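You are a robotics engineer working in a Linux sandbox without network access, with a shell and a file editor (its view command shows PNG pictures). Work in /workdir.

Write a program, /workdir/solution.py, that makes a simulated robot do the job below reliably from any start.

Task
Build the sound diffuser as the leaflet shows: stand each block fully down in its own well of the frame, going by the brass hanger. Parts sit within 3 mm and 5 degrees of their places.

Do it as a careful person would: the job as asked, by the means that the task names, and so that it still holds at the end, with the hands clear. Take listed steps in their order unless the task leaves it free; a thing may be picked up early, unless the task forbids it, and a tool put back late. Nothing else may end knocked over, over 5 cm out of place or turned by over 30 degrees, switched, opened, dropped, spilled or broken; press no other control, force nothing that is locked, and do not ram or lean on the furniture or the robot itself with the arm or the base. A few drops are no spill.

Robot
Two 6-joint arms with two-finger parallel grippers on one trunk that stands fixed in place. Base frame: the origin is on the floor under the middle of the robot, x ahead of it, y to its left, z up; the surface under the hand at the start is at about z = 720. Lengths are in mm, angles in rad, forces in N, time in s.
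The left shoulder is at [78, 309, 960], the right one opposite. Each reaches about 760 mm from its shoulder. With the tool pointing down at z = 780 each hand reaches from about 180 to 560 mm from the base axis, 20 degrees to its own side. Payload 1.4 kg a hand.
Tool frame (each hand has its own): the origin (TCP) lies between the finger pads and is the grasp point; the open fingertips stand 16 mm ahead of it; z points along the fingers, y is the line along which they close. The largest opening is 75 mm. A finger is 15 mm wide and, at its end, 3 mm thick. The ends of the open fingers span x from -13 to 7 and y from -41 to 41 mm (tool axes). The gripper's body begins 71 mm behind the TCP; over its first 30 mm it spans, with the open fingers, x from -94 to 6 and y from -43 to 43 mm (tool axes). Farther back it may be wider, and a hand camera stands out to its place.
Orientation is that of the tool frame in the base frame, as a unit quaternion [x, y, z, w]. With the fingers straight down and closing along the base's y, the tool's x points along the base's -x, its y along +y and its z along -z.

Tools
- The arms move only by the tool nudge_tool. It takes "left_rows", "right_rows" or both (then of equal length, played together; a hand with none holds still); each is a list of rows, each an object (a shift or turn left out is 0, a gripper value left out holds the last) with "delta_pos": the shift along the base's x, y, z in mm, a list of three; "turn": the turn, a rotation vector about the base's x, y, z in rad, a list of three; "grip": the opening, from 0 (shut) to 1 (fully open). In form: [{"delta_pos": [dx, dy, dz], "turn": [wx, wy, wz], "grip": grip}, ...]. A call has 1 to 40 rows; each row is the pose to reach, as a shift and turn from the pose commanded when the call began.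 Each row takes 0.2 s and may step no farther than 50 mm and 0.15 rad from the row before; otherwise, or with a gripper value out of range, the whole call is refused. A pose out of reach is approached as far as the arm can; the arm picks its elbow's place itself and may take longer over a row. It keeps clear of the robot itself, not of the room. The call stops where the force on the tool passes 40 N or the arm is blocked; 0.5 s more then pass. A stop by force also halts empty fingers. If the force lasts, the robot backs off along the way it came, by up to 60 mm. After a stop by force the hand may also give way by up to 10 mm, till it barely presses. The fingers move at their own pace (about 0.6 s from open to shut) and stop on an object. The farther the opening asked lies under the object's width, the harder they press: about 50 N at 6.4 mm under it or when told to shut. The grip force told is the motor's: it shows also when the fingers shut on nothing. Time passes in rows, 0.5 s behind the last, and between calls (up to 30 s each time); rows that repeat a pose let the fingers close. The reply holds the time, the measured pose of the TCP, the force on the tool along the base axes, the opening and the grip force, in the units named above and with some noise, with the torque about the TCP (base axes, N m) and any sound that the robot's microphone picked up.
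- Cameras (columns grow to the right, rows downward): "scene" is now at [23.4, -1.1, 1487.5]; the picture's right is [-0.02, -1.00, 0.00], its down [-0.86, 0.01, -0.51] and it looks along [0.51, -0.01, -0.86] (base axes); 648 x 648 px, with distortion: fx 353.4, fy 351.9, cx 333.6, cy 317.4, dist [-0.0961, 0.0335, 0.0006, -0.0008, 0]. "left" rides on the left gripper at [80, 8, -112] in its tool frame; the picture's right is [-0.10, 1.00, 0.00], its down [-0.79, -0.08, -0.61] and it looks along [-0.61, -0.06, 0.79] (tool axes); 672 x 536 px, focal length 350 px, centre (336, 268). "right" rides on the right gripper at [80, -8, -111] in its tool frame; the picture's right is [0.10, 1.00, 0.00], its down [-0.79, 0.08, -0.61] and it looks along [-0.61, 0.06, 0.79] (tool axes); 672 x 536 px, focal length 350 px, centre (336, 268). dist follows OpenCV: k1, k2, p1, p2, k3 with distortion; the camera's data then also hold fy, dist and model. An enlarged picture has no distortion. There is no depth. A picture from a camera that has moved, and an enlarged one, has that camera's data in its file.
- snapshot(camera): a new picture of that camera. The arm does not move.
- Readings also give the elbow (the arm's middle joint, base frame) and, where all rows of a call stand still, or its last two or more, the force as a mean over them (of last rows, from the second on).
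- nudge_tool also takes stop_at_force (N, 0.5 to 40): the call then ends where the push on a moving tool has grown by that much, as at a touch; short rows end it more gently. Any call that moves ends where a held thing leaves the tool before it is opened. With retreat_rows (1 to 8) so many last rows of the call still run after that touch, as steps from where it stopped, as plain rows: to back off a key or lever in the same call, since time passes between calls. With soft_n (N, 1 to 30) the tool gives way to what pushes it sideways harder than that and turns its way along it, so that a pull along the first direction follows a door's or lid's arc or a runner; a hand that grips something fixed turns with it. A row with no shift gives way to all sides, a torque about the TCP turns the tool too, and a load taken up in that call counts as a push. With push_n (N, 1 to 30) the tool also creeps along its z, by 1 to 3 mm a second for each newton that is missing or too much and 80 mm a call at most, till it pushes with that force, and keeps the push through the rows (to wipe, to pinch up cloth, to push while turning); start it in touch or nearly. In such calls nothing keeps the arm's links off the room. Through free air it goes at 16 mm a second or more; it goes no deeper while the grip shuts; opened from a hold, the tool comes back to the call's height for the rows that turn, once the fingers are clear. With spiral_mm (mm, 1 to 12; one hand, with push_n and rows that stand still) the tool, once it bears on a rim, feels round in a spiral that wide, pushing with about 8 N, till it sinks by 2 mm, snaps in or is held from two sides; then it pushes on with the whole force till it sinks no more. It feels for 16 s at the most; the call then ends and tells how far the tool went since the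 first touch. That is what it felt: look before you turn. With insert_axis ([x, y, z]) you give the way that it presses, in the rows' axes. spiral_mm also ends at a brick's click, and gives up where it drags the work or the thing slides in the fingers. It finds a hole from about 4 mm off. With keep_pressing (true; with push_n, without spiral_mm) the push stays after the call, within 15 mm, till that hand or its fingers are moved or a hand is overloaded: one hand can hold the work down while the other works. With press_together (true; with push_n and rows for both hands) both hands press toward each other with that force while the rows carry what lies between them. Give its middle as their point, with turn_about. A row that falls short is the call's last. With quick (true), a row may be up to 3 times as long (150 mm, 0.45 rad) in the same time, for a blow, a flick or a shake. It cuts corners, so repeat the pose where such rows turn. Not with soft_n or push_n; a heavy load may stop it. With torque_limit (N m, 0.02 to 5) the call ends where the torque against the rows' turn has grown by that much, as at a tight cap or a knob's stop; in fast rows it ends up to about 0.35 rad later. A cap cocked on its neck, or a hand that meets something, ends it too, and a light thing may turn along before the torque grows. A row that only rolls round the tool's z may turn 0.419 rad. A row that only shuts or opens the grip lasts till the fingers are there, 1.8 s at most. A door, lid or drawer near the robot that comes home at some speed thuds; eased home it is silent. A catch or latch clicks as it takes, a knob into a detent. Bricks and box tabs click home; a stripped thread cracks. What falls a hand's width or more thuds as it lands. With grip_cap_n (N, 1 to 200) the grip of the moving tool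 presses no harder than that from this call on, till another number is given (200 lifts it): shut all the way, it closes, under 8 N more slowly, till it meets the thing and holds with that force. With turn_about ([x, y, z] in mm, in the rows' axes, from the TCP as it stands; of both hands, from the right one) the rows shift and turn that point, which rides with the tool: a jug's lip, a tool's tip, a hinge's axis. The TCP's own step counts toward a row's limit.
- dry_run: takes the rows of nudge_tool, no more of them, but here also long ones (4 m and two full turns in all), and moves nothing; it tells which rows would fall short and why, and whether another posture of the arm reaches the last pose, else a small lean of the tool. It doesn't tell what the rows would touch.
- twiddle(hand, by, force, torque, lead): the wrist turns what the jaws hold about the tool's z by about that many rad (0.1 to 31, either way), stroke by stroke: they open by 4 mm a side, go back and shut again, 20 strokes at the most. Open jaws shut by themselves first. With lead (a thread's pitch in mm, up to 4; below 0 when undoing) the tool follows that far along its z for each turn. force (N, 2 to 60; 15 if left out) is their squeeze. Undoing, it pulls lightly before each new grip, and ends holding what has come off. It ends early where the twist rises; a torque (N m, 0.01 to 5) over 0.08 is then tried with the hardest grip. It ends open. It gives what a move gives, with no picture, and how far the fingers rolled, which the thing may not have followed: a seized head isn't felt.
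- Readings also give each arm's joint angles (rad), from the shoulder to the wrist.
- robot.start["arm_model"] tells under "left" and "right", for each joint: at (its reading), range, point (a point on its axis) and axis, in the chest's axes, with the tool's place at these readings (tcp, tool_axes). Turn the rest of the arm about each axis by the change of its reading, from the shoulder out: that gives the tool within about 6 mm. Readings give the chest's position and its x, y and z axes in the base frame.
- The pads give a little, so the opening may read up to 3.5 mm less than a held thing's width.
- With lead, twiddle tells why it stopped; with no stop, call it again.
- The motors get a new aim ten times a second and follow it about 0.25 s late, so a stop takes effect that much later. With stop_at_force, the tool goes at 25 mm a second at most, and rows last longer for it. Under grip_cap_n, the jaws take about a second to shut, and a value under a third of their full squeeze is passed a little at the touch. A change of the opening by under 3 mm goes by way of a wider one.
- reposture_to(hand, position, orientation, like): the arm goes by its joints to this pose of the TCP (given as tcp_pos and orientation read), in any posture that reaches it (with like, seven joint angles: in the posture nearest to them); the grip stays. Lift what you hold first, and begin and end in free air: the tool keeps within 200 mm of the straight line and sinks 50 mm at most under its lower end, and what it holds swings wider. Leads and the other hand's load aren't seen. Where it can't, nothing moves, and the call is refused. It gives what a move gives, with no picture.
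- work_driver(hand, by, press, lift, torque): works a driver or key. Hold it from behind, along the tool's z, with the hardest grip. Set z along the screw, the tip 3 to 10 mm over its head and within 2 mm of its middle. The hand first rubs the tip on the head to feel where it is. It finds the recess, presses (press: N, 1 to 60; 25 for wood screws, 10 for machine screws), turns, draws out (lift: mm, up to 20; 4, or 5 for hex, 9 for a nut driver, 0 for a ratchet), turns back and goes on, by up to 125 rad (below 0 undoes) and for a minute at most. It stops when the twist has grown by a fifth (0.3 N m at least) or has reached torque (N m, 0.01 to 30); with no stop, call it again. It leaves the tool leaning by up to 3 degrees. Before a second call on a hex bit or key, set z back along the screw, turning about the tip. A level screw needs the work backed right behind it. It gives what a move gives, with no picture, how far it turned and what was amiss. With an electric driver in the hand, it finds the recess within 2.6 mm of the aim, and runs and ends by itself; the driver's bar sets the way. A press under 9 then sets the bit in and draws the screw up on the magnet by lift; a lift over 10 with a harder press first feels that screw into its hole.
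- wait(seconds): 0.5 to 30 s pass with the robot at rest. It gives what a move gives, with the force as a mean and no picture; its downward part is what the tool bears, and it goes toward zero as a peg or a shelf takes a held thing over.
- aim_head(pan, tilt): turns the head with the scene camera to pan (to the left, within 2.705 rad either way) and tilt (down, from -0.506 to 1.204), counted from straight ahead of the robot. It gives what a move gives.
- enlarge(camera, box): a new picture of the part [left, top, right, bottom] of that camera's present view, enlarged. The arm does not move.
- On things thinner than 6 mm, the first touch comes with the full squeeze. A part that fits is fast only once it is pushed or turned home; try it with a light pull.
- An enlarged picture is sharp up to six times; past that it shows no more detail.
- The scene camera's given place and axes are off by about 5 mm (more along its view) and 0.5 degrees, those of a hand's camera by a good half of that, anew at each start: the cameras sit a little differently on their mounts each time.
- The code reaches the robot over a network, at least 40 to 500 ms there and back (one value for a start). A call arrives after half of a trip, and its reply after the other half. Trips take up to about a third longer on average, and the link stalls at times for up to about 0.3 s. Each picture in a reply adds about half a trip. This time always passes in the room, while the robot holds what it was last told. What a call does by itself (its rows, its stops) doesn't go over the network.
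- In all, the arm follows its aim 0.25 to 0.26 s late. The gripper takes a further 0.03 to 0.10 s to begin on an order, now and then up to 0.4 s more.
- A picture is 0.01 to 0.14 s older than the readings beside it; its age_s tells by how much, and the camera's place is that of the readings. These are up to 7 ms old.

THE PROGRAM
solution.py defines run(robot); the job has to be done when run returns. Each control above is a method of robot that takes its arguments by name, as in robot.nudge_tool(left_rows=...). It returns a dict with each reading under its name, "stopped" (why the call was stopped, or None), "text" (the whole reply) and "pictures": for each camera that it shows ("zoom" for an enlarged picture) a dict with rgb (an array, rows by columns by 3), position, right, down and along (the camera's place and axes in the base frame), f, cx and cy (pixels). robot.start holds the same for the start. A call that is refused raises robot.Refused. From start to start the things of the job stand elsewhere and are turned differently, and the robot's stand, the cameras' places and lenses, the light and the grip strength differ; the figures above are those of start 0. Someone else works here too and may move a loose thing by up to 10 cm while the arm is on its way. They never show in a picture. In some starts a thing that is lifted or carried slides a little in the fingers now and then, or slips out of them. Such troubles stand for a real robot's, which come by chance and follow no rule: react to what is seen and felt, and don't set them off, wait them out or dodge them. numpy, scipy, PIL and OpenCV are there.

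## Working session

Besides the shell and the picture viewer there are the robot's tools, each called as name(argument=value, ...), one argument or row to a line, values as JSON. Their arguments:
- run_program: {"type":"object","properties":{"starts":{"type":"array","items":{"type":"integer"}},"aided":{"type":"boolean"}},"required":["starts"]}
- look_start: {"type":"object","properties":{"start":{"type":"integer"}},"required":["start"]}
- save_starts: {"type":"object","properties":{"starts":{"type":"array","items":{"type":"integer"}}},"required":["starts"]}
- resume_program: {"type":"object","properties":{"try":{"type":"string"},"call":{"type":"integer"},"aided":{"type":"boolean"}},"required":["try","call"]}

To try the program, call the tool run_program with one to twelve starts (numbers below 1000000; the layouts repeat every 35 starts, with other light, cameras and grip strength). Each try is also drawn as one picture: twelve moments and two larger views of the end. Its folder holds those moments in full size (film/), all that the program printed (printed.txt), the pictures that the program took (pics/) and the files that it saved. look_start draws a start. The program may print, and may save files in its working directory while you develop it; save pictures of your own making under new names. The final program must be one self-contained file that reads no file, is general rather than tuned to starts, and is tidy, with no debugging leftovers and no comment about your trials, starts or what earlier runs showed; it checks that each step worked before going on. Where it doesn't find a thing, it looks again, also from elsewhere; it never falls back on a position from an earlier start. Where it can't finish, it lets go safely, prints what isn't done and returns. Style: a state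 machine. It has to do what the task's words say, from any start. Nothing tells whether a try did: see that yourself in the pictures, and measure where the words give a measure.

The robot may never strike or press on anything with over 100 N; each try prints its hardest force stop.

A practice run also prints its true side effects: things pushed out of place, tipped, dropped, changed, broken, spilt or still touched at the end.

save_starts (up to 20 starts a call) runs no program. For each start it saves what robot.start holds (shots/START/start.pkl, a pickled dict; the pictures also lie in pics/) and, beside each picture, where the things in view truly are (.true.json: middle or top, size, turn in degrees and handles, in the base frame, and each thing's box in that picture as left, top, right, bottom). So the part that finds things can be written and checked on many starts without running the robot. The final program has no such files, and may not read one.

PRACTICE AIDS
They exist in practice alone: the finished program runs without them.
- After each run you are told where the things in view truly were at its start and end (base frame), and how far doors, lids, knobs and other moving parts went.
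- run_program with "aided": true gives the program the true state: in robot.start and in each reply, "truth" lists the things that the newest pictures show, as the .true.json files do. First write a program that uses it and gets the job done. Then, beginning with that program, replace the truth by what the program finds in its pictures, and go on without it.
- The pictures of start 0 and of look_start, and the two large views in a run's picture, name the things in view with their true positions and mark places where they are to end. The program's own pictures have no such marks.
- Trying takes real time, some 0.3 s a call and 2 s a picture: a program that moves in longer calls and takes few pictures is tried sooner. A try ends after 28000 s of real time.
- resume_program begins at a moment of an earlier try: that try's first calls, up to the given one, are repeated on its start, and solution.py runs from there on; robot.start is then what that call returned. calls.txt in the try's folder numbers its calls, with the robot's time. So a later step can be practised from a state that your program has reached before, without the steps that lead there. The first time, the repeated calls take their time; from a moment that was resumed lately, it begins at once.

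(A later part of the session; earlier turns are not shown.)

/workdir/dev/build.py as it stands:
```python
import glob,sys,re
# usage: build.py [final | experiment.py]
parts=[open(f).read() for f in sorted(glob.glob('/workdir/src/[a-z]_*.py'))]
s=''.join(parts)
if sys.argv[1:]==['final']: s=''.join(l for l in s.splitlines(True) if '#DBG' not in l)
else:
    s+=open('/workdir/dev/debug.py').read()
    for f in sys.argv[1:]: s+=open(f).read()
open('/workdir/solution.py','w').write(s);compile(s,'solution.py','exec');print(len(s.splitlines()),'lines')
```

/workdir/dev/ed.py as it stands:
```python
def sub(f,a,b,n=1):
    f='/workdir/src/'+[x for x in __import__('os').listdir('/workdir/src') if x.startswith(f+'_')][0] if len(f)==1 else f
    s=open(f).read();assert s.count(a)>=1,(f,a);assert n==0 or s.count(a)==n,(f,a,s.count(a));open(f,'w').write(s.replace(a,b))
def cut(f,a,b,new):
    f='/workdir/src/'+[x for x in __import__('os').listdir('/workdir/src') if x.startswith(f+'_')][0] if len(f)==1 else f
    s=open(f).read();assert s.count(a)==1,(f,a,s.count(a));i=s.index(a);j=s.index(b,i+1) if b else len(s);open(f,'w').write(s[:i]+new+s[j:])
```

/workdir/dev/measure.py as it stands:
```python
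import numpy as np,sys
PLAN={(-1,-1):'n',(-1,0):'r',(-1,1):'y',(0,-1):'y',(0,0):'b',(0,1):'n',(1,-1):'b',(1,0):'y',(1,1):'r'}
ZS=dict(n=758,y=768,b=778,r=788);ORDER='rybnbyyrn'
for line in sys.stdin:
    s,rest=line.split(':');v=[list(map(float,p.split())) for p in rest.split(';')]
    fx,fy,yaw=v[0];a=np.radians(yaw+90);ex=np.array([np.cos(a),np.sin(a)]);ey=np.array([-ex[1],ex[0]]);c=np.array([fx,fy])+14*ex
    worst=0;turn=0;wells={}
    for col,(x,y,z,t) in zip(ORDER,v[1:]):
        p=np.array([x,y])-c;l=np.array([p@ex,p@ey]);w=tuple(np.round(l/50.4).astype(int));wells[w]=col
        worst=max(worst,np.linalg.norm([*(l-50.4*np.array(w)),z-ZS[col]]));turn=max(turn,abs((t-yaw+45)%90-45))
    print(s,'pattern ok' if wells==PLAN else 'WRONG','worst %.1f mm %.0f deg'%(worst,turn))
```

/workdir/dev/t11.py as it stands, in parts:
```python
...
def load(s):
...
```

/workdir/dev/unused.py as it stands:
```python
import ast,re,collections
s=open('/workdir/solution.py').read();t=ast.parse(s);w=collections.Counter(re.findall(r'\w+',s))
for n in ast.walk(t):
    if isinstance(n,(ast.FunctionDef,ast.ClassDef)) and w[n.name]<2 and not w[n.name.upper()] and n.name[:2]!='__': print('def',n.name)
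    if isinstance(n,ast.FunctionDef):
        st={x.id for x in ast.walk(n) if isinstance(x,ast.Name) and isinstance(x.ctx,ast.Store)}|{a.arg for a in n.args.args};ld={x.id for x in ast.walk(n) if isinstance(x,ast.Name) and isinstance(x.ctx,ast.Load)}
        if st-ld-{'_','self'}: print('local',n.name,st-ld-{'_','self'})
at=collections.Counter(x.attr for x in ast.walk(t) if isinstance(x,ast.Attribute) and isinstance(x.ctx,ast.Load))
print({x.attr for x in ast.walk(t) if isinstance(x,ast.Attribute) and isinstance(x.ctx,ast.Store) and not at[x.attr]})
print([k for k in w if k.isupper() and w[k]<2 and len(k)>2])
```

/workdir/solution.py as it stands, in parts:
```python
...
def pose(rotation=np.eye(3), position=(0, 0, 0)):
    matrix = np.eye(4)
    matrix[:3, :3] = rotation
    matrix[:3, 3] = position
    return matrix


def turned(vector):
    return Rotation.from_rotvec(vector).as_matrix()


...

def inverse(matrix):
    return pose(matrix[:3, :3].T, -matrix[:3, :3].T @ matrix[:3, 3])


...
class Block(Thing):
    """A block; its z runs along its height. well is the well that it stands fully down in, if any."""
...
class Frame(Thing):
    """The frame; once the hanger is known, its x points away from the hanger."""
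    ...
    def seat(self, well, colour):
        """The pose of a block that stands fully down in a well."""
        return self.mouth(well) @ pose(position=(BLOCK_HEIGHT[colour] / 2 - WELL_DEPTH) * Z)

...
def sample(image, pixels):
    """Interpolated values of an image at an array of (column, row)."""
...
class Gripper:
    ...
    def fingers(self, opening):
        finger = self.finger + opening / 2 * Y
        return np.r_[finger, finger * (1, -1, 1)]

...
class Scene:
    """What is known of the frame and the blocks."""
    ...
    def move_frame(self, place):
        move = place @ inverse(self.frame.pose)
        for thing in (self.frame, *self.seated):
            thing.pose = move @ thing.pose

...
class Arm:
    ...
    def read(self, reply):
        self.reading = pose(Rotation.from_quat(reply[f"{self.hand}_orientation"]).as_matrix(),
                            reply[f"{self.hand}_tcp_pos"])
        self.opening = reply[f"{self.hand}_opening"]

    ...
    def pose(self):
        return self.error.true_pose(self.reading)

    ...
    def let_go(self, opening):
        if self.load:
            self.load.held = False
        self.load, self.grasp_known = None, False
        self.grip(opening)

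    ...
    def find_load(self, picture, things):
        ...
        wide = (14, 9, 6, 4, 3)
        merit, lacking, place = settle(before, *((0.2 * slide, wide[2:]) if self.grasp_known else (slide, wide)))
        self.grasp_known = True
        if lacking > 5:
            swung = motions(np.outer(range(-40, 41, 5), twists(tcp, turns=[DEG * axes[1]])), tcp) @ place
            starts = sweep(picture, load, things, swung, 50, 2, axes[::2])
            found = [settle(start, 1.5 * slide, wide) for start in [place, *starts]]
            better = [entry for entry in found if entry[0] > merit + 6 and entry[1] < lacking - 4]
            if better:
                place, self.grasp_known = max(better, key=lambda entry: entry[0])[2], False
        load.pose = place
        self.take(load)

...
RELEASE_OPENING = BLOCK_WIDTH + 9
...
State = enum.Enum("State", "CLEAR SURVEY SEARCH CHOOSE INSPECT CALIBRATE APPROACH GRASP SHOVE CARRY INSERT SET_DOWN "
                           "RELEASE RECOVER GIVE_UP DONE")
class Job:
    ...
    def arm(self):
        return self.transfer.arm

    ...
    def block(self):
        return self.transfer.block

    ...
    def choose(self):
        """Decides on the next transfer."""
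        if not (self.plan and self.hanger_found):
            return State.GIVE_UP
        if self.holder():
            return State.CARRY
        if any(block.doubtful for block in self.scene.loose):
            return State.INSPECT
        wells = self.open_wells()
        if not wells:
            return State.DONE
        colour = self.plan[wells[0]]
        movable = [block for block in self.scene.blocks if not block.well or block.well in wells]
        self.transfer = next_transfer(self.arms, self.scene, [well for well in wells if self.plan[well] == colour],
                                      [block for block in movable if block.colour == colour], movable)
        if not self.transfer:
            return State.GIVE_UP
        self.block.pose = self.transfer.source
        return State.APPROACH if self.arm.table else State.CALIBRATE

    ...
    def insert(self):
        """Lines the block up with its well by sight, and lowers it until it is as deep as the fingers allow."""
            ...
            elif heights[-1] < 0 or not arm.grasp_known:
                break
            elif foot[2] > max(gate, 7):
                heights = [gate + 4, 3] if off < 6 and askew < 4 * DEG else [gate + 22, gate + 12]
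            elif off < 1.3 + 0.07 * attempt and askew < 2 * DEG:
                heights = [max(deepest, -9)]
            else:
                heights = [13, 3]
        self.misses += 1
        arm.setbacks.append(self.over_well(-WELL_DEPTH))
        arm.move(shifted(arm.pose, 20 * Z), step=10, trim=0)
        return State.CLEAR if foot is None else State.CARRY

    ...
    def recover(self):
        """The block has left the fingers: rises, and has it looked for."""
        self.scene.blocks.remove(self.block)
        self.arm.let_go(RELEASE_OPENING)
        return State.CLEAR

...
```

View /tmp/g.png

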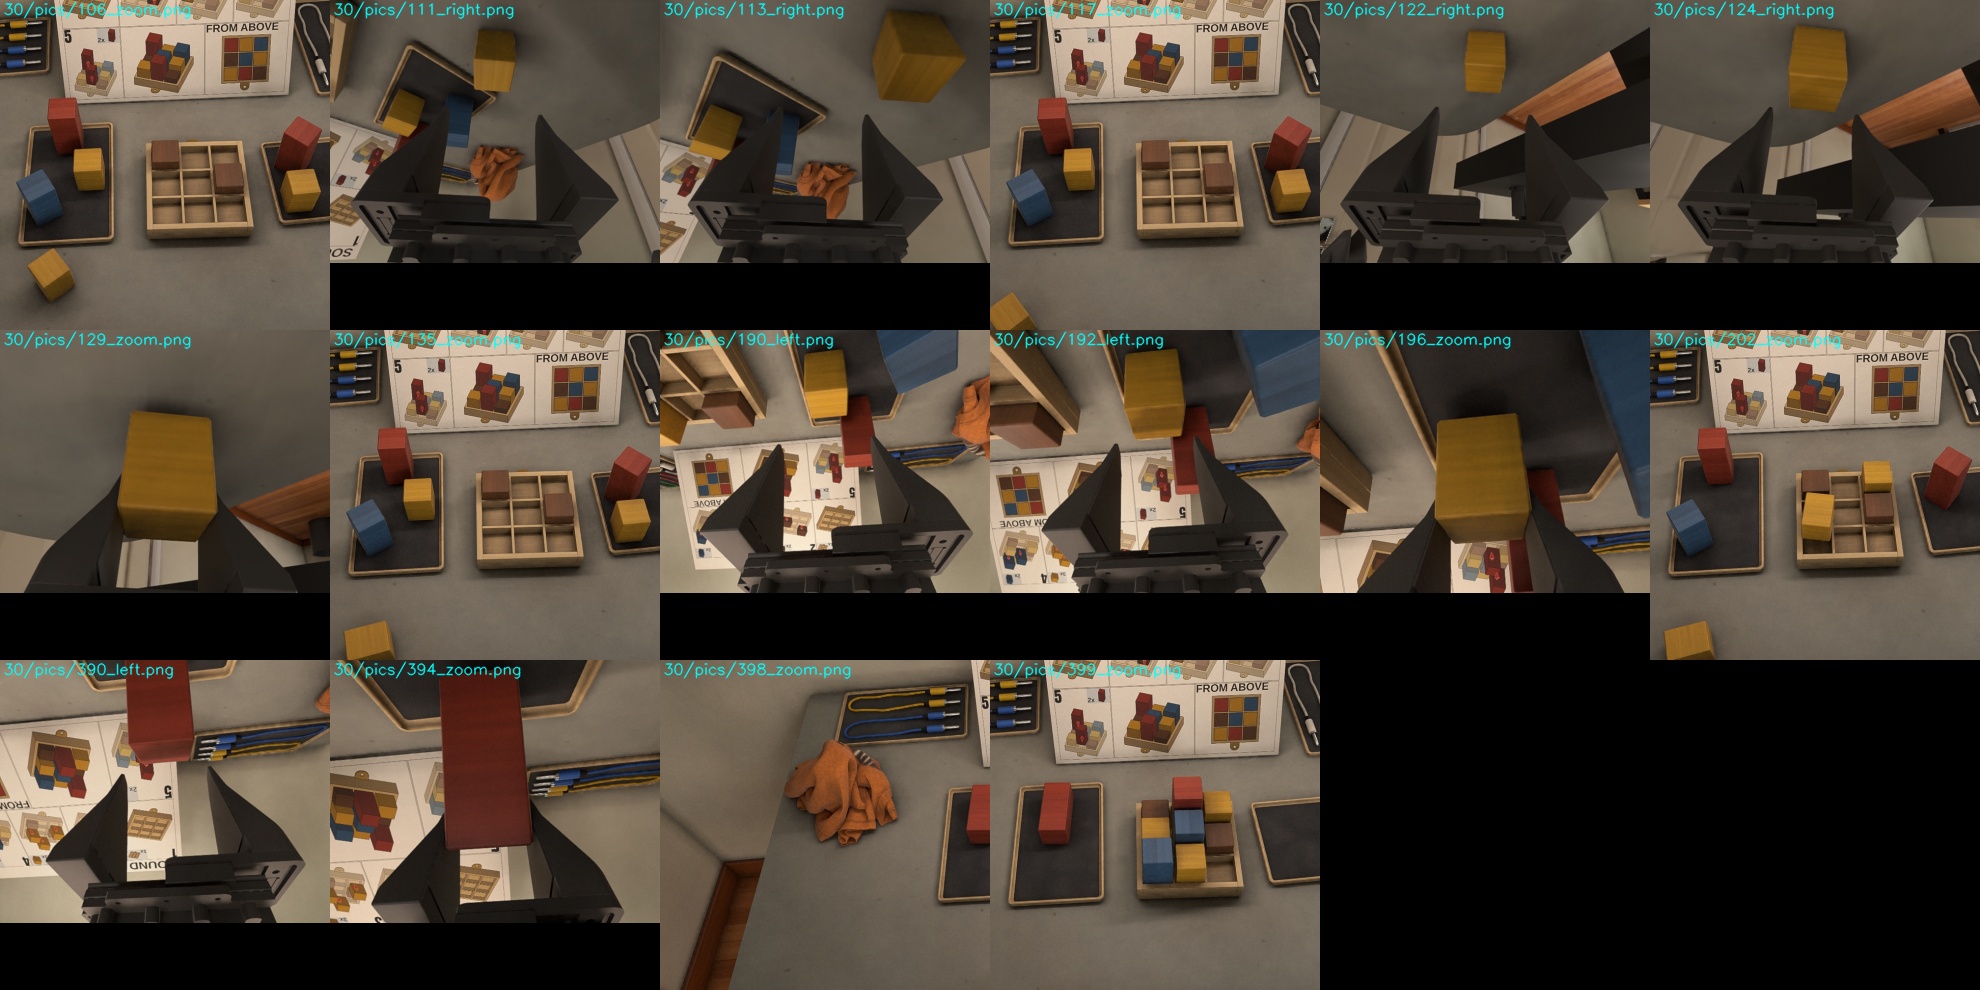

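```bash
cd /workdir && cp solution.py /tmp/solution_029.py && cat > /tmp/e4.py <<'EOF'
exec(open('/workdir/dev/ed.py').read())
sub('a','''def inverse(matrix):
    return pose(matrix[:3, :3].T, -matrix[:3, :3].T @ matrix[:3, 3])
''','''def inverse(matrix):
    return np.linalg.inv(matrix)
''')
sub('f','''            if better:
''','''            if better:
                print(f"The {load.colour} block has slid in the fingers.")
''')
sub('z','''        self.misses += 1
''','''        print(f"The {self.block.colour} block has not gone into its well; starting over with it.")
        self.misses += 1
''')
sub('z','''        self.scene.blocks.remove(self.block)
        self.arm.let_go(RELEASE_OPENING)
''','''        print(f"The {self.block.colour} block has left the fingers; looking for it.")
        self.scene.blocks.remove(self.block)
        self.arm.let_go(RELEASE_OPENING)
''')
sub('z','''        if not wells:
            return State.DONE
''','''        if not wells:
            print("Done: all blocks stand in their wells.")
            return State.DONE
''')
EOF
python3 /tmp/e4.py && python3 dev/build.py final && python3 dev/unused.py | head -1; awk 'length>120' solution.py | wc -l; grep -cE 'DBG|note[_(]|truth' solution.py; diff /tmp/solution_029.py solution.py; grep -n 'inverse(' solution.py | cut -c1-150
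python3 - <<'EOF'
import sys;sys.path.insert(0,'/workdir')
from solution import *
sc=Scene();sc.frame=Frame(pose(turned(0.3*Z),(500,0,738)));b=Block('red',sc.frame.seat((1,1),'red'));b.well=(1,1);sc.blocks=[b]
rng=np.random.default_rng(0)
for k in range(5000): sc.move_frame(pose(turned(rng.normal()*Z)@sc.frame.pose[:3,:3],(500+rng.normal(),0,738)))
R=sc.frame.pose[:3,:3];print(np.abs(R@R.T-np.eye(3)).max(),np.abs(b.pose-sc.frame.seat((1,1),'red')).max())
EOF
```

```text
2127 lines
set()
0
0
54c54
<     return pose(matrix[:3, :3].T, -matrix[:3, :3].T @ matrix[:3, 3])
---
>     return np.linalg.inv(matrix)
1271a1272
>                 print(f"The {load.colour} block has slid in the fingers.")
1875a1877
>             print("Done: all blocks stand in their wells.")
2056a2059
>         print(f"The {self.block.colour} block has not gone into its well; starting over with it.")
2086a2090
>         print(f"The {self.block.colour} block has left the fingers; looking for it.")
53:def inverse(matrix):
873:        move = place @ inverse(self.frame.pose)
1077:            reading = true_pose @ inverse(self.true_pose(reading)) @ reading
1109:        self.mount = inverse(self.reading) @ camera_pose(robot.start["pictures"][hand])
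1151:            self.load.pose = self.pose @ inverse(self.grasp)
1195:        self.load, self.grasp = block, inverse(block.pose) @ self.pose
1258:            seen, move = Evidence(picture, load, things), load.pose @ inverse(before)
1328:        self.correction = self.correction @ inverse(given) @ picture.pose
1647:                moves.append(Transfer(arm, block, inverse(block.pose) @ tool, block.pose, place, cost + distance / 50,
3.9968028886505635e-14 1.9895196601282805e-11
```

```bash
cd /workdir && python3 -c "
import random
r=random.SystemRandom();l=r.sample(range(35),16);print([x+35*r.randrange(100,28000) for x in l],l)"; sha1sum solution.py
```

```text
[173412, 843412, 359175, 631465, 606524, 909601, 699173, 280764, 115900, 184487, 499011, 839747, 307808, 397542, 660205, 533070] [22, 17, 5, 30, 9, 21, 13, 29, 15, 2, 16, 27, 18, 12, 0, 20]
215ef181791fd0fd09f697be9f883ee541e995ae  solution.py
```

run_program(
  starts=[173412,843412,359175,631465,606524],
)

```text
start 173412: the program ran to its end; ended at 476 s after 310 calls; force stops 0; side effects: none; picture: runs/030_start173412/film.png
truly, at the start (base frame, mm): diffuser frame middle [531.0, -111.0, 738.0], turned -96.0 degrees; red diffuser block middle [593.0, 96.0, 775.0], turned -90.0 degrees; yellow diffuser block middle [490.0, 211.0, 750.0], turned -4.0 degrees; blue diffuser block middle [522.0, 119.0, 765.0], turned -2.0 degrees; brown diffuser block middle [364.0, -15.0, 740.0], turned -137.0 degrees; blue diffuser block middle [525.0, -338.0, 765.0], turned -91.0 degrees; yellow diffuser block middle [381.0, -214.0, 750.0], turned 180.0 degrees; yellow diffuser block middle [516.0, 58.0, 755.0], turned -90.0 degrees; red diffuser block middle [527.0, -262.0, 775.0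], turned -91.0 degrees; brown diffuser block middle [357.0, -398.0, 740.0], turned -33.0 degrees; square block tray middle [488.0, -299.0, 726.0], turned -91.0 degrees; orange t-shirt middle [648.0, 372.0, 755.0], its own corners (two of the hem, then the upper outer ends) [[653.0, 452.0, 722.0], [671.0, 377.0, 721.0], [550.0, 355.0, 721.0], [721.0, 432.0, 723.0]], the middle of its top edge [596.0, 280.0, 722.0], 17% lying open; white patch plug middle [716.0, -384.0, 732.0], turned -90.0 degrees; long block tray middle [516.0, 96.0, 726.0], turned -90.0 degrees
truly, at the end (base frame, mm): diffuser frame middle [531.0, -111.0, 738.0], turned -96.0 degrees; red diffuser block middle [495.0, -107.0, 788.0], turned -96.0 degrees; yellow diffuser block middle [541.0, -163.0, 768.0], turned -96.0 degrees; blue diffuser block middle [546.0, -112.0, 778.0], turned -96.0 degrees; brown diffuser block middle [551.0, -63.0, 758.0], turned 175.0 degrees; blue diffuser block middle [591.0, -167.0, 778.0], turned -96.0 degrees; yellow diffuser block middle [595.0, -118.0, 768.0], turned 174.0 degrees; yellow diffuser block middle [501.0, -57.0, 768.0], turned 174.0 degrees; red diffuser block middle [600.0, -68.0, 788.0], turned -96.0 degrees; brown diffuser block middle [490.0, -157.0, 758.0], turned -6.0 degrees; square block tray middle [488.0, -299.0, 726.0], turned -91.0 degrees; orange t-shirt middle [648.0, 372.0, 755.0], its own corners (two of the hem, then the upper outer ends) [[653.0, 452.0, 722.0], [671.0, 377.0, 721.0], [550.0, 355.0, 721.0], [721.0, 432.0, 723.0]], the middle of its top edge [596.0, 280.0, 722.0], 17% lying open
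Done: all blocks stand in their wells.

start 843412: the program ran to its end; ended at 476 s after 307 calls; force stops 0; side effects: none; picture: runs/030_start843412/film.png
truly, at the start (base frame, mm): diffuser frame middle [605.0, -111.0, 738.0], turned 90.0 degrees; red diffuser block middle [618.0, 58.0, 775.0], turned -154.0 degrees; yellow diffuser block middle [393.0, 128.0, 750.0], turned -40.0 degrees; blue diffuser block middle [566.0, 134.0, 765.0], turned -90.0 degrees; brown diffuser block middle [431.0, -124.0, 740.0], turned -6.0 degrees; blue diffuser block middle [544.0, -419.0, 760.0], turned 1.0 degrees; yellow diffuser block middle [406.0, -268.0, 750.0], turned 105.0 degrees; yellow diffuser block middle [524.0, 65.0, 755.0], turned -119.0 degrees; red diffuser block middle [550.0, -342.0, 775.0], turned -85.0 degrees; brown diffuser block middle [480.0, -409.0, 740.0], turned -80.0 degrees; square block tray middle [530.0, -304.0, 726.0], turned -90.0 degrees
truly, at the end (base frame, mm): diffuser frame middle [605.0, -111.0, 738.0], turned 90.0 degrees; red diffuser block middle [540.0, -161.0, 788.0], turned 179.0 degrees; yellow diffuser block middle [641.0, -162.0, 768.0], turned -90.0 degrees; blue diffuser block middle [541.0, -60.0, 778.0], turned -91.0 degrees; brown diffuser block middle [642.0, -62.0, 758.0], turned 0.0 degrees; blue diffuser block middle [591.0, -111.0, 778.0], turned 0.0 degrees; yellow diffuser block middle [592.0, -60.0, 768.0], turned 90.0 degrees; yellow diffuser block middle [540.0, -110.0, 768.0], turned -91.0 degrees; red diffuser block middle [641.0, -112.0, 788.0], turned -91.0 degrees; brown diffuser block middle [590.0, -162.0, 758.0], turned -90.0 degrees; square block tray middle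 [530.0, -304.0, 726.0], turned -90.0 degrees; orange t-shirt middle [698.0, 372.0, 755.0], its own corners (two of the hem, then the upper outer ends) [[703.0, 452.0, 722.0], [721.0, 377.0, 721.0], [600.0, 355.0, 721.0], [771.0, 432.0, 723.0]], the middle of its top edge [646.0, 280.0, 722.0], 17% lying open
The yellow block has not gone into its well; starting over with it.
Done: all blocks stand in their wells.

start 359175: the program ran to its end; ended at 521 s after 276 calls; force stops 0; side effects: none; picture: runs/030_start359175/film.png
truly, at the start (base frame, mm): diffuser frame middle [521.0, -83.0, 738.0], turned -93.0 degrees; red diffuser block middle [593.0, 96.0, 775.0], turned -90.0 degrees; yellow diffuser block middle [476.0, 242.0, 750.0], turned 177.0 degrees; blue diffuser block middle [516.0, 134.0, 765.0], turned -90.0 degrees; brown diffuser block middle [439.0, 58.0, 745.0], turned -90.0 degrees; blue diffuser block middle [515.0, -331.0, 765.0], turned 0.0 degrees; yellow diffuser block middle [346.0, -265.0, 750.0], turned -150.0 degrees; yellow diffuser block middle [516.0, 58.0, 755.0], turned -90.0 degrees; red diffuser block middle [525.0, -273.0, 775.0], turned -94.0 degrees; brown diffuser block middle [448.0, -309.0, 745.0], turned -14.0 degrees; square block tray middle [485.0, -309.0, 726.0], turned -94.0 degrees; long block tray middle [516.0, 96.0, 726.0], turned -90.0 degrees; orange t-shirt middle [648.0, 372.0, 755.0], its own corners (two of the hem, then the upper outer ends) [[653.0, 452.0, 722.0], [671.0, 377.0, 721.0], [550.0, 355.0, 721.0], [721.0, 432.0, 723.0]], the middle of its top edge [596.0, 280.0, 722.0], 17% lying open
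truly, at the end (base frame, mm): diffuser frame middle [521.0, -83.0, 738.0], turned -93.0 degrees; red diffuser block middle [485.0, -81.0, 788.0], turned -93.0 degrees; yellow diffuser block middle [488.0, -31.0, 768.0], turned 177.0 degrees; blue diffuser block middle [535.0, -84.0, 778.0], turned -93.0 degrees; brown diffuser block middle [538.0, -34.0, 758.0], turned -93.0 degrees; blue diffuser block middle [582.0, -137.0, 778.0], turned -93.0 degrees; yellow diffuser block middle [585.0, -86.0, 768.0], turned 177.0 degrees; yellow diffuser block middle [532.0, -135.0, 768.0], turned -93.0 degrees; red diffuser block middle [588.0, -37.0, 788.0], turned -93.0 degrees; brown diffuser block middle [483.0, -132.0, 758.0], turned -3.0 degrees; square block tray middle [485.0, -309.0, 726.0], turned -94.0 degrees; orange t-shirt middle [648.0, 372.0, 755.0], its own corners (two of the hem, then the upper outer ends) [[653.0, 452.0, 722.0], [671.0, 377.0, 721.0], [550.0, 355.0, 721.0], [721.0, 432.0, 723.0]], the middle of its top edge [596.0, 280.0, 722.0], 17% lying open
Done: all blocks stand in their wells.

start 631465: the program ran to its end; ended at 564 s after 364 calls; force stops 0; side effects: none; picture: runs/030_start631465/film.png
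truly, at the start (base frame, mm): diffuser frame middle [489.0, -105.0, 738.0], turned 86.0 degrees; red diffuser block middle [598.0, 104.0, 775.0], turned -92.0 degrees; yellow diffuser block middle [341.0, 129.0, 750.0], turned -147.0 degrees; blue diffuser block middle [466.0, 146.0, 765.0], turned -63.0 degrees; brown diffuser block middle [442.0, 72.0, 745.0], turned -92.0 degrees; blue diffuser block middle [471.0, -424.0, 760.0], turned 123.0 degrees; yellow diffuser block middle [442.0, -266.0, 755.0], turned -90.0 degrees; yellow diffuser block middle [519.0, 69.0, 755.0], turned -92.0 degrees; red diffuser block middle [510.0, -274.0, 775.0], turned 135.0 degrees; brown diffuser block middle [372.0, -312.0, 740.0], turned -165.0 degrees; square block tray middle [480.0, -304.0, 726.0], turned -90.0 degrees; orange t-shirt middle [648.0, 372.0, 755.0], its own corners (two of the hem, then the upper outer ends) [[653.0, 452.0, 722.0], [671.0, 377.0, 721.0], [550.0, 355.0, 721.0], [721.0, 432.0, 723.0]], the middle of its top edge [596.0, 280.0, 722.0], 17% lying open
truly, at the end (base frame, mm): diffuser frame middle [489.0, -105.0, 738.0], turned 86.0 degrees; red diffuser block middle [525.0, -108.0, 788.0], turned -94.0 degrees; yellow diffuser block middle [521.0, -158.0, 768.0], turned 176.0 degrees; blue diffuser block middle [429.0, -51.0, 778.0], turned -4.0 degrees; brown diffuser block middle [471.0, -155.0, 758.0], turned 175.0 degrees; blue diffuser block middle [474.0, -105.0, 778.0], turned 176.0 degrees; yellow diffuser block middle [424.0, -100.0, 768.0], turned -94.0 degrees; yellow diffuser block middle [479.0, -54.0, 768.0], turned -94.0 degrees; red diffuser block middle [421.0, -151.0, 788.0], turned -4.0 degrees; brown diffuser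 block middle [529.0, -58.0, 758.0], turned 176.0 degrees; square block tray middle [480.0, -304.0, 726.0], turned -90.0 degrees; orange t-shirt middle [648.0, 372.0, 755.0], its own corners (two of the hem, then the upper outer ends) [[653.0, 452.0, 722.0], [671.0, 377.0, 721.0], [550.0, 355.0, 721.0], [721.0, 432.0, 723.0]], the middle of its top edge [596.0, 280.0, 722.0], 17% lying open
The brown block has slid in the fingers.
The yellow block has slid in the fingers.
The yellow block has slid in the fingers.
The blue block has slid in the fingers.
The red block has left the fingers; looking for it.
The red block has slid in the fingers.
The red block has slid in the fingers.
Done: all blocks stand in their wells.

start 606524: the program ran to its end; ended at 489 s after 278 calls; force stops 0; side effects: none; picture: runs/030_start606524/film.png
truly, at the start (base frame, mm): diffuser frame middle [537.0, -53.0, 738.0], turned -90.0 degrees; red diffuser block middle [579.0, 109.0, 775.0], turned 81.0 degrees; yellow diffuser block middle [385.0, 266.0, 750.0], turned 155.0 degrees; blue diffuser block middle [542.0, 299.0, 760.0], turned 154.0 degrees; brown diffuser block middle [435.0, 146.0, 745.0], turned 175.0 degrees; blue diffuser block middle [518.0, -292.0, 765.0], turned -90.0 degrees; yellow diffuser block middle [327.0, -207.0, 750.0], turned -20.0 degrees; yellow diffuser block middle [516.0, 108.0, 755.0], turned -90.0 degrees; red diffuser block middle [487.0, -220.0, 775.0], turned -178.0 degrees; brown diffuser block middle [448.0, -286.0, 745.0], turned -105.0 degrees; square block tray middle [480.0, -254.0, 726.0], turned -90.0 degrees; orange t-shirt middle [648.0, 422.0, 755.0], its own corners (two of the hem, then the upper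 outer ends) [[653.0, 502.0, 722.0], [671.0, 427.0, 721.0], [550.0, 405.0, 721.0], [721.0, 482.0, 723.0]], the middle of its top edge [596.0, 330.0, 722.0], 17% lying open; long block tray middle [516.0, 146.0, 726.0], turned -90.0 degrees
truly, at the end (base frame, mm): diffuser frame middle [537.0, -53.0, 738.0], turned -90.0 degrees; red diffuser block middle [501.0, -53.0, 788.0], turned 90.0 degrees; yellow diffuser block middle [550.0, -103.0, 768.0], turned 90.0 degrees; blue diffuser block middle [551.0, -53.0, 778.0], turned 180.0 degrees; brown diffuser block middle [550.0, -3.0, 758.0], turned 180.0 degrees; blue diffuser block middle [600.0, -104.0, 778.0], turned 180.0 degrees; yellow diffuser block middle [601.0, -53.0, 768.0], turned -90.0 degrees; yellow diffuser block middle [501.0, -3.0, 768.0], turned -90.0 degrees; red diffuser block middle [601.0, -4.0, 788.0], turned 180.0 degrees; brown diffuser block middle [500.0, -103.0, 758.0], turned -180.0 degrees; orange t-shirt middle [648.0, 422.0, 755.0], its own corners (two of the hem, then the upper outer ends) [[653.0, 502.0, 722.0], [671.0, 427.0, 721.0], [550.0, 405.0, 721.0], [721.0, 482.0, 723.0]], the middle of its top edge [596.0, 330.0, 722.0], 17% lying open; square block tray middle [480.0, -254.0, 726.0], turned -90.0 degrees
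Done: all blocks stand in their wells.
```

run_program(
  starts=[909601,699173,280764,115900,184487],
)

```text
start 909601: the program ran to its end; ended at 483 s after 287 calls; force stops 0; side effects: none; picture: runs/031_start909601/film.png
truly, at the start (base frame, mm): diffuser frame middle [508.0, -103.0, 738.0], turned -93.0 degrees; red diffuser block middle [607.0, 87.0, 775.0], turned -92.0 degrees; yellow diffuser block middle [379.0, 251.0, 750.0], turned -14.0 degrees; blue diffuser block middle [531.0, 127.0, 765.0], turned -92.0 degrees; brown diffuser block middle [349.0, 68.0, 740.0], turned 10.0 degrees; blue diffuser block middle [518.0, -342.0, 765.0], turned -90.0 degrees; yellow diffuser block middle [442.0, -266.0, 755.0], turned -90.0 degrees; yellow diffuser block middle [529.0, 51.0, 755.0], turned -92.0 degrees; red diffuser block middle [518.0, -266.0, 775.0], turned -90.0 degrees; brown diffuser block middle [345.0, -327.0, 740.0], turned 139.0 degrees; square block tray middle [480.0, -304.0, 726.0], turned -90.0 degrees; long block tray middle [530.0, 89.0, 726.0], turned -92.0 degrees; orange t-shirt middle [648.0, 372.0, 755.0], its own corners (two of the hem, then the upper outer ends) [[653.0, 452.0, 722.0], [671.0, 377.0, 721.0], [550.0, 355.0, 721.0], [721.0, 432.0, 723.0]], the middle of its top edge [596.0, 280.0, 722.0], 17% lying open
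truly, at the end (base frame, mm): diffuser frame middle [508.0, -103.0, 738.0], turned -93.0 degrees; red diffuser block middle [472.0, -101.0, 788.0], turned -92.0 degrees; yellow diffuser block middle [519.0, -154.0, 768.0], turned -93.0 degrees; blue diffuser block middle [522.0, -104.0, 778.0], turned 176.0 degrees; brown diffuser block middle [525.0, -53.0, 758.0], turned -3.0 degrees; blue diffuser block middle [570.0, -157.0, 778.0], turned -93.0 degrees; yellow diffuser block middle [572.0, -106.0, 768.0], turned -93.0 degrees; yellow diffuser block middle [475.0, -50.0, 768.0], turned -93.0 degrees; red diffuser block middle [574.0, -57.0, 788.0], turned -93.0 degrees; brown diffuser block middle [469.0, -151.0, 758.0], turned 177.0 degrees; square block tray middle [480.0, -304.0, 726.0], turned -90.0 degrees; orange t-shirt middle [648.0, 372.0, 755.0], its own corners (two of the hem, then the upper outer ends) [[653.0, 452.0, 722.0], [671.0, 377.0, 721.0], [550.0, 355.0, 721.0], [721.0, 432.0, 723.0]], the middle of its top edge [596.0, 280.0, 722.0], 17% lying open
The yellow block has slid in the fingers.
The blue block has slid in the fingers.
Done: all blocks stand in their wells.

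start 699173: the program ran to its end; ended at 545 s after 311 calls; force stops 0; side effects: none; picture: runs/031_start699173/film.png
truly, at the start (base frame, mm): diffuser frame middle [543.0, -121.0, 738.0], turned -86.0 degrees; red diffuser block middle [605.0, 113.0, 775.0], turned -4.0 degrees; yellow diffuser block middle [339.0, 135.0, 750.0], turned -91.0 degrees; blue diffuser block middle [501.0, 247.0, 760.0], turned 79.0 degrees; brown diffuser block middle [343.0, 64.0, 740.0], turned 141.0 degrees; blue diffuser block middle [509.0, -335.0, 765.0], turned -163.0 degrees; yellow diffuser block middle [347.0, -270.0, 750.0], turned -112.0 degrees; yellow diffuser block middle [514.0, 81.0, 755.0], turned -105.0 degrees; red diffuser block middle [518.0, -266.0, 775.0], turned -90.0 degrees; brown diffuser block middle [339.0, -393.0, 740.0], turned 38.0 degrees; square block tray middle [480.0, -304.0, 726.0], turned -90.0 degrees; orange t-shirt middle [648.0, 372.0, 755.0], its own corners (two of the hem, then the upper outer ends) [[653.0, 452.0, 722.0], [671.0, 377.0, 721.0], [550.0, 355.0, 721.0], [721.0, 432.0, 723.0]], the middle of its top edge [596.0, 280.0, 722.0], 17% lying open; long block tray middle [516.0, 96.0, 726.0], turned -90.0 degrees
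truly, at the end (base frame, mm): diffuser frame middle [543.0, -121.0, 738.0], turned -86.0 degrees; red diffuser block middle [506.0, -123.0, 788.0], turned -87.0 degrees; yellow diffuser block middle [560.0, -170.0, 768.0], turned -176.0 degrees; blue diffuser block middle [557.0, -120.0, 778.0], turned 4.0 degrees; brown diffuser block middle [553.0, -70.0, 758.0], turned 94.0 degrees; blue diffuser block middle [610.0, -167.0, 778.0], turned -176.0 degrees; yellow diffuser block middle [606.0, -117.0, 768.0], turned -86.0 degrees; yellow diffuser block middle [503.0, -73.0, 768.0], turned -86.0 degrees; red diffuser block middle [603.0, -66.0, 788.0], turned -86.0 degrees; brown diffuser block middle [510.0, -174.0, 758.0], turned 94.0 degrees; square block tray middle [480.0, -304.0, 726.0], turned -90.0 degrees; orange t-shirt middle [648.0, 372.0, 755.0], its own corners (two of the hem, then the upper outer ends) [[653.0, 452.0, 722.0], [671.0, 377.0, 721.0], [550.0, 355.0, 721.0], [721.0, 432.0, 723.0]], the middle of its top edge [596.0, 280.0, 722.0], 17% lying open
The yellow block has slid in the fingers.
The yellow block has not gone into its well; starting over with it.
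The blue block has slid in the fingers.
Done: all blocks stand in their wells.

start 280764: the program ran to its end; ended at 524 s after 300 calls; force stops 0; side effects: none; picture: runs/031_start280764/film.png
truly, at the start (base frame, mm): diffuser frame middle [505.0, -103.0, 738.0], turned -90.0 degrees; red diffuser block middle [601.0, 55.0, 775.0], turned 0.0 degrees; yellow diffuser block middle [449.0, 132.0, 755.0], turned -94.0 degrees; blue diffuser block middle [525.0, 127.0, 765.0], turned -94.0 degrees; brown diffuser block middle [444.0, 56.0, 745.0], turned -94.0 degrees; blue diffuser block middle [520.0, -499.0, 760.0], turned 130.0 degrees; yellow diffuser block middle [437.0, -268.0, 755.0], turned -92.0 degrees; yellow diffuser block middle [520.0, 51.0, 755.0], turned -94.0 degrees; red diffuser block middle [496.0, -273.0, 775.0], turned -92.0 degrees; brown diffuser block middle [460.0, -336.0, 745.0], turned -165.0 degrees; square block tray middle [473.0, -308.0, 726.0], turned -92.0 degrees; orange t-shirt middle [648.0, 372.0, 755.0], its own corners (two of the hem, then the upper outer ends) [[653.0, 452.0, 722.0], [671.0, 377.0, 721.0], [550.0, 355.0, 721.0], [721.0, 432.0, 723.0]], the middle of its top edge [596.0, 280.0, 722.0], 17% lying open; long block tray middle [523.0, 89.0, 726.0], turned -94.0 degrees
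truly, at the end (base frame, mm): diffuser frame middle [505.0, -103.0, 738.0], turned -90.0 degrees; red diffuser block middle [469.0, -103.0, 788.0], turned -1.0 degrees; yellow diffuser block middle [519.0, -153.0, 768.0], turned 180.0 degrees; blue diffuser block middle [519.0, -103.0, 778.0], turned -90.0 degrees; brown diffuser block middle [520.0, -53.0, 758.0], turned 180.0 degrees; blue diffuser block middle [569.0, -154.0, 778.0], turned 180.0 degrees; yellow diffuser block middle [569.0, -104.0, 768.0], turned -90.0 degrees; yellow diffuser block middle [470.0, -52.0, 768.0], turned -90.0 degrees; red diffuser block middle [570.0, -53.0, 788.0], turned -91.0 degrees; brown diffuser block middle [468.0, -153.0, 758.0], turned -90.0 degrees; square block tray middle [473.0, -308.0, 726.0], turned -92.0 degrees; orange t-shirt middle [648.0, 372.0, 755.0], its own corners (two of the hem, then the upper outer ends) [[653.0, 452.0, 722.0], [671.0, 377.0, 721.0], [550.0, 355.0, 721.0], [721.0, 432.0, 723.0]], the middle of its top edge [596.0, 280.0, 722.0], 17% lying open
The blue block has slid in the fingers.
The blue block has not gone into its well; starting over with it.
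Done: all blocks stand in their wells.

start 115900: the program ran to its end; ended at 457 s after 305 calls; force stops 0; side effects: none; picture: runs/031_start115900/film.png
truly, at the start (base frame, mm): diffuser frame middle [512.0, -164.0, 738.0], turned -94.0 degrees; red diffuser block middle [590.0, 65.0, 775.0], turned -30.0 degrees; yellow diffuser block middle [394.0, 204.0, 750.0], turned -102.0 degrees; blue diffuser block middle [522.0, 153.0, 760.0], turned 53.0 degrees; brown diffuser block middle [355.0, 15.0, 740.0], turned -94.0 degrees; blue diffuser block middle [525.0, -397.0, 765.0], turned -87.0 degrees; yellow diffuser block middle [329.0, -301.0, 750.0], turned -125.0 degrees; yellow diffuser block middle [486.0, 11.0, 755.0], turned -7.0 degrees; red diffuser block middle [522.0, -321.0, 775.0], turned -87.0 degrees; brown diffuser block middle [340.0, -403.0, 740.0], turned 46.0 degrees; orange t-shirt middle [648.0, 322.0, 755.0], its own corners (two of the hem, then the upper outer ends) [[653.0, 402.0, 722.0], [671.0, 327.0, 721.0], [550.0, 305.0, 721.0], [721.0, 382.0, 723.0]], the middle of its top edge [596.0, 230.0, 722.0], 17% lying open; square block tray middle [486.0, -360.0, 726.0], turned -87.0 degrees
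truly, at the end (base frame, mm): diffuser frame middle [512.0, -164.0, 738.0], turned -94.0 degrees; red diffuser block middle [476.0, -162.0, 788.0], turned -94.0 degrees; yellow diffuser block middle [480.0, -112.0, 768.0], turned -93.0 degrees; blue diffuser block middle [527.0, -165.0, 778.0], turned -4.0 degrees; brown diffuser block middle [530.0, -115.0, 758.0], turned 177.0 degrees; blue diffuser block middle [574.0, -219.0, 778.0], turned -94.0 degrees; yellow diffuser block middle [577.0, -168.0, 768.0], turned -93.0 degrees; yellow diffuser block middle [524.0, -215.0, 768.0], turned -3.0 degrees; red diffuser block middle [580.0, -118.0, 788.0], turned -94.0 degrees; brown diffuser block middle [473.0, -212.0, 758.0], turned 86.0 degrees; square block tray middle [486.0, -360.0, 726.0], turned -87.0 degrees; orange t-shirt middle [648.0, 322.0, 755.0], its own corners (two of the hem, then the upper outer ends) [[653.0, 402.0, 722.0], [671.0, 327.0, 721.0], [550.0, 305.0, 721.0], [721.0, 382.0, 723.0]], the middle of its top edge [596.0, 230.0, 722.0], 17% lying open
The yellow block has left the fingers; looking for it.
The yellow block has slid in the fingers.
The red block has slid in the fingers.
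The red block has slid in the fingers.
The red block has not gone into its well; starting over with it.
Done: all blocks stand in their wells.

start 184487: the program ran to its end; ended at 469 s after 289 calls; force stops 0; side effects: none; picture: runs/031_start184487/film.png
truly, at the start (base frame, mm): diffuser frame middle [500.0, -143.0, 738.0], turned -89.0 degrees; red diffuser block middle [583.0, 29.0, 775.0], turned 12.0 degrees; yellow diffuser block middle [348.0, 143.0, 750.0], turned -133.0 degrees; blue diffuser block middle [554.0, 148.0, 760.0], turned 12.0 degrees; brown diffuser block middle [347.0, 47.0, 740.0], turned 172.0 degrees; blue diffuser block middle [522.0, -393.0, 765.0], turned -89.0 degrees; yellow diffuser block middle [444.0, -318.0, 755.0], turned -89.0 degrees; yellow diffuser block middle [486.0, 8.0, 755.0], turned 134.0 degrees; red diffuser block middle [520.0, -317.0, 775.0], turned -89.0 degrees; brown diffuser block middle [354.0, -445.0, 740.0], turned 112.0 degrees; square block tray middle [483.0, -356.0, 726.0], turned -89.0 degrees; orange t-shirt middle [648.0, 322.0, 755.0], its own corners (two of the hem, then the upper outer ends) [[653.0, 402.0, 722.0], [671.0, 327.0, 721.0], [550.0, 305.0, 721.0], [721.0, 382.0, 723.0]], the middle of its top edge [596.0, 230.0, 722.0], 17% lying open
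truly, at the end (base frame, mm): diffuser frame middle [500.0, -143.0, 738.0], turned -89.0 degrees; red diffuser block middle [464.0, -144.0, 788.0], turned 1.0 degrees; yellow diffuser block middle [514.0, -193.0, 768.0], turned -179.0 degrees; blue diffuser block middle [513.0, -143.0, 778.0], turned -89.0 degrees; brown diffuser block middle [513.0, -93.0, 758.0], turned 92.0 degrees; blue diffuser block middle [565.0, -193.0, 778.0], turned -89.0 degrees; yellow diffuser block middle [463.0, -94.0, 768.0], turned -89.0 degrees; yellow diffuser block middle [563.0, -141.0, 768.0], turned 91.0 degrees; red diffuser block middle [564.0, -92.0, 788.0], turned -89.0 degrees; brown diffuser block middle [464.0, -194.0, 758.0], turned -179.0 degrees; square block tray middle [483.0, -356.0, 726.0], turned -89.0 degrees; orange t-shirt middle [648.0, 322.0, 755.0], its own corners (two of the hem, then the upper outer ends) [[653.0, 402.0, 722.0], [671.0, 327.0, 721.0], [550.0, 305.0, 721.0], [721.0, 382.0, 723.0]], the middle of its top edge [596.0, 230.0, 722.0], 17% lying open
Done: all blocks stand in their wells.
```

```bash
cd /workdir && python3 dev/measure.py <<'EOF'
173412: 531 -111 -96; 495 -107 788 -96; 541 -163 768 -96; 546 -112 778 -96; 551 -63 758 175; 591 -167 778 -96; 595 -118 768 174; 501 -57 768 174; 600 -68 788 -96; 490 -157 758 -6
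843412: 605 -111 90; 540 -161 788 179; 641 -162 768 -90; 541 -60 778 -91; 642 -62 758 0; 591 -111 778 0; 592 -60 768 90; 540 -110 768 -91; 641 -112 788 -91; 590 -162 758 -90
359175: 521 -83 -93; 485 -81 788 -93; 488 -31 768 177; 535 -84 778 -93; 538 -34 758 -93; 582 -137 778 -93; 585 -86 768 177; 532 -135 768 -93; 588 -37 788 -93; 483 -132 758 -3
631465: 489 -105 86; 525 -108 788 -94; 521 -158 768 176; 429 -51 778 -4; 471 -155 758 175; 474 -105 778 176; 424 -100 768 -94; 479 -54 768 -94; 421 -151 788 -4; 529 -58 758 176
606524: 537 -53 -90; 501 -53 788 90; 550 -103 768 90; 551 -53 778 180; 550 -3 758 180; 600 -104 778 180; 601 -53 768 -90; 501 -3 768 -90; 601 -4 788 180; 500 -103 758 -180
909601: 508 -103 -93; 472 -101 788 -92; 519 -154 768 -93; 522 -104 778 176; 525 -53 758 -3; 570 -157 778 -93; 572 -106 768 -93; 475 -50 768 -93; 574 -57 788 -93; 469 -151 758 177
699173: 543 -121 -86; 506 -123 788 -87; 560 -170 768 -176; 557 -120 778 4; 553 -70 758 94; 610 -167 778 -176; 606 -117 768 -86; 503 -73 768 -86; 603 -66 788 -86; 510 -174 758 94
280764: 505 -103 -90; 469 -103 788 -1; 519 -153 768 180; 519 -103 778 -90; 520 -53 758 180; 569 -154 778 180; 569 -104 768 -90; 470 -52 768 -90; 570 -53 788 -91; 468 -153 758 -90
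115900: 512 -164 -94; 476 -162 788 -94; 480 -112 768 -93; 527 -165 778 -4; 530 -115 758 177; 574 -219 778 -94; 577 -168 768 -93; 524 -215 768 -3; 580 -118 788 -94; 473 -212 758 86
184487: 500 -143 -89; 464 -144 788 1; 514 -193 768 -179; 513 -143 778 -89; 513 -93 758 92; 565 -193 778 -89; 463 -94 768 -89; 563 -141 768 91; 564 -92 788 -89; 464 -194 758 -179
EOF
for k in 'has slid' 'has left' 'not gone'; do echo "$k: $(cat runs/03[01]_*/printed.txt | grep -c "$k") in $(grep -l "$k" runs/03[01]_*/printed.txt | wc -l) tries"; done; sha1sum solution.py runs/031_start184487/solution.py
python3 - <<'EOF'
import cv2,glob,numpy as np
ims=[]
for r in sorted(glob.glob('/workdir/runs/03[01]_*')):
    f=sorted(glob.glob(r+'/pics/*_zoom.png'))[-2];im=cv2.imread(f);im=cv2.resize(im,(380,380),interpolation=cv2.INTER_AREA);cv2.putText(im,r[-6:],(5,370),0,0.8,(0,255,255),2);ims.append(im)
cv2.imwrite('/tmp/ends.png',np.vstack([np.hstack(ims[:5]),np.hstack(ims[5:])]))
EOF
```

```text
173412 pattern ok worst 1.5 mm 1 deg
843412 pattern ok worst 1.5 mm 1 deg
359175 pattern ok worst 1.1 mm 0 deg
631465 pattern ok worst 1.4 mm 1 deg
606524 pattern ok worst 1.5 mm 0 deg
909601 pattern ok worst 1.4 mm 1 deg
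699173 pattern ok worst 1.3 mm 1 deg
280764 pattern ok worst 1.5 mm 1 deg
115900 pattern ok worst 1.6 mm 1 deg
184487 pattern ok worst 1.6 mm 1 deg
has slid: 14 in 5 tries
has left: 2 in 2 tries
not gone: 4 in 4 tries
215ef181791fd0fd09f697be9f883ee541e995ae  solution.py
215ef181791fd0fd09f697be9f883ee541e995ae  runs/031_start184487/solution.py
```

View /tmp/ends.png

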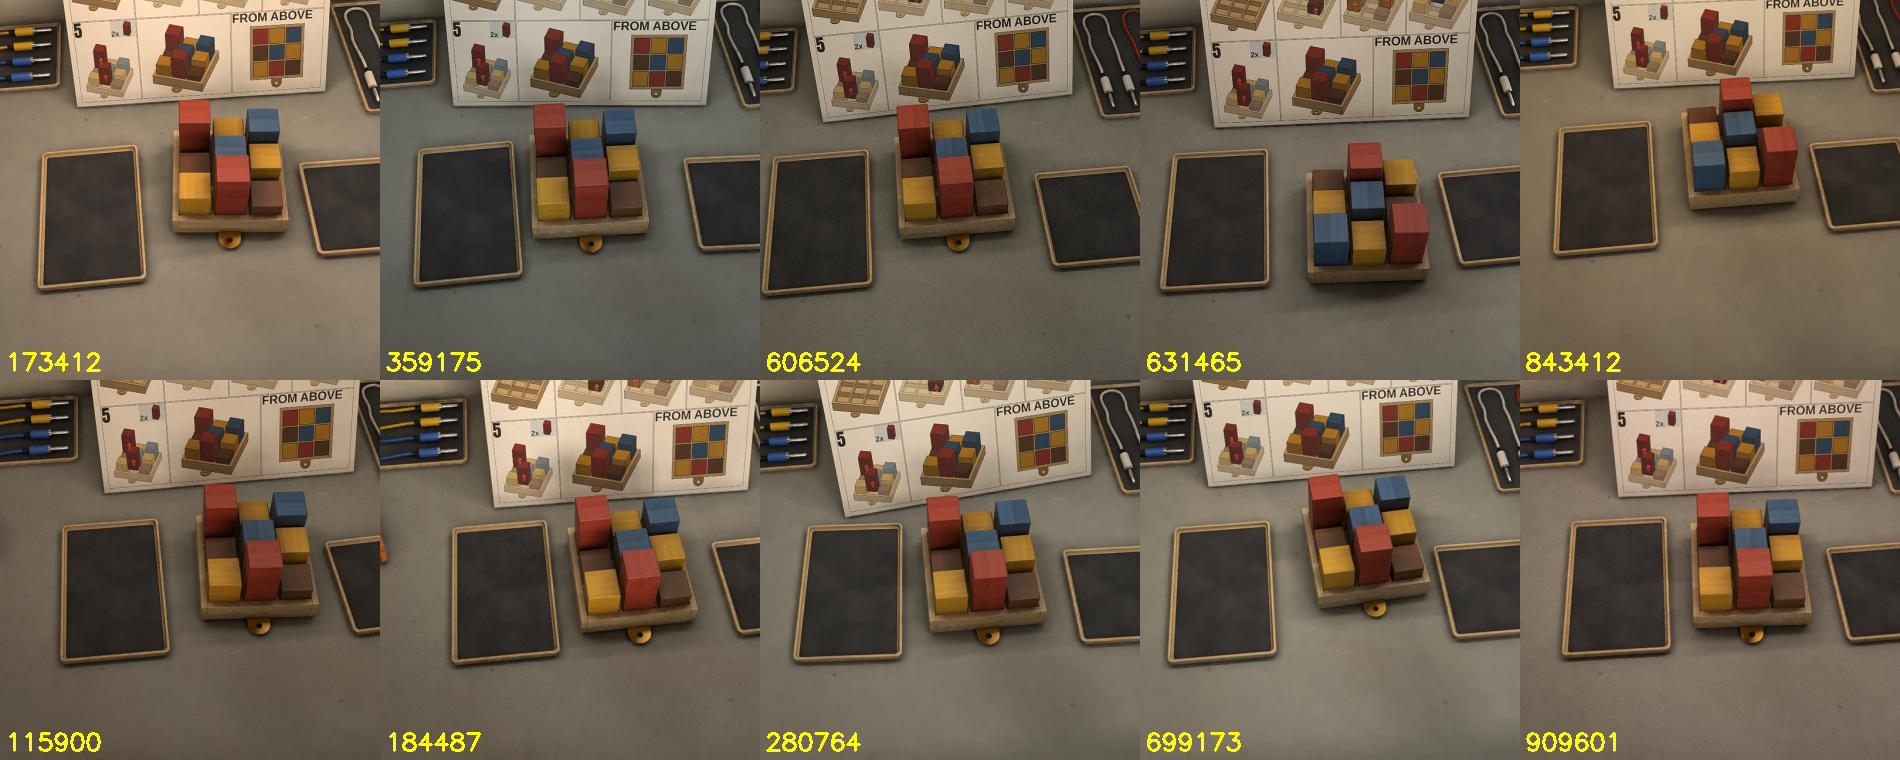

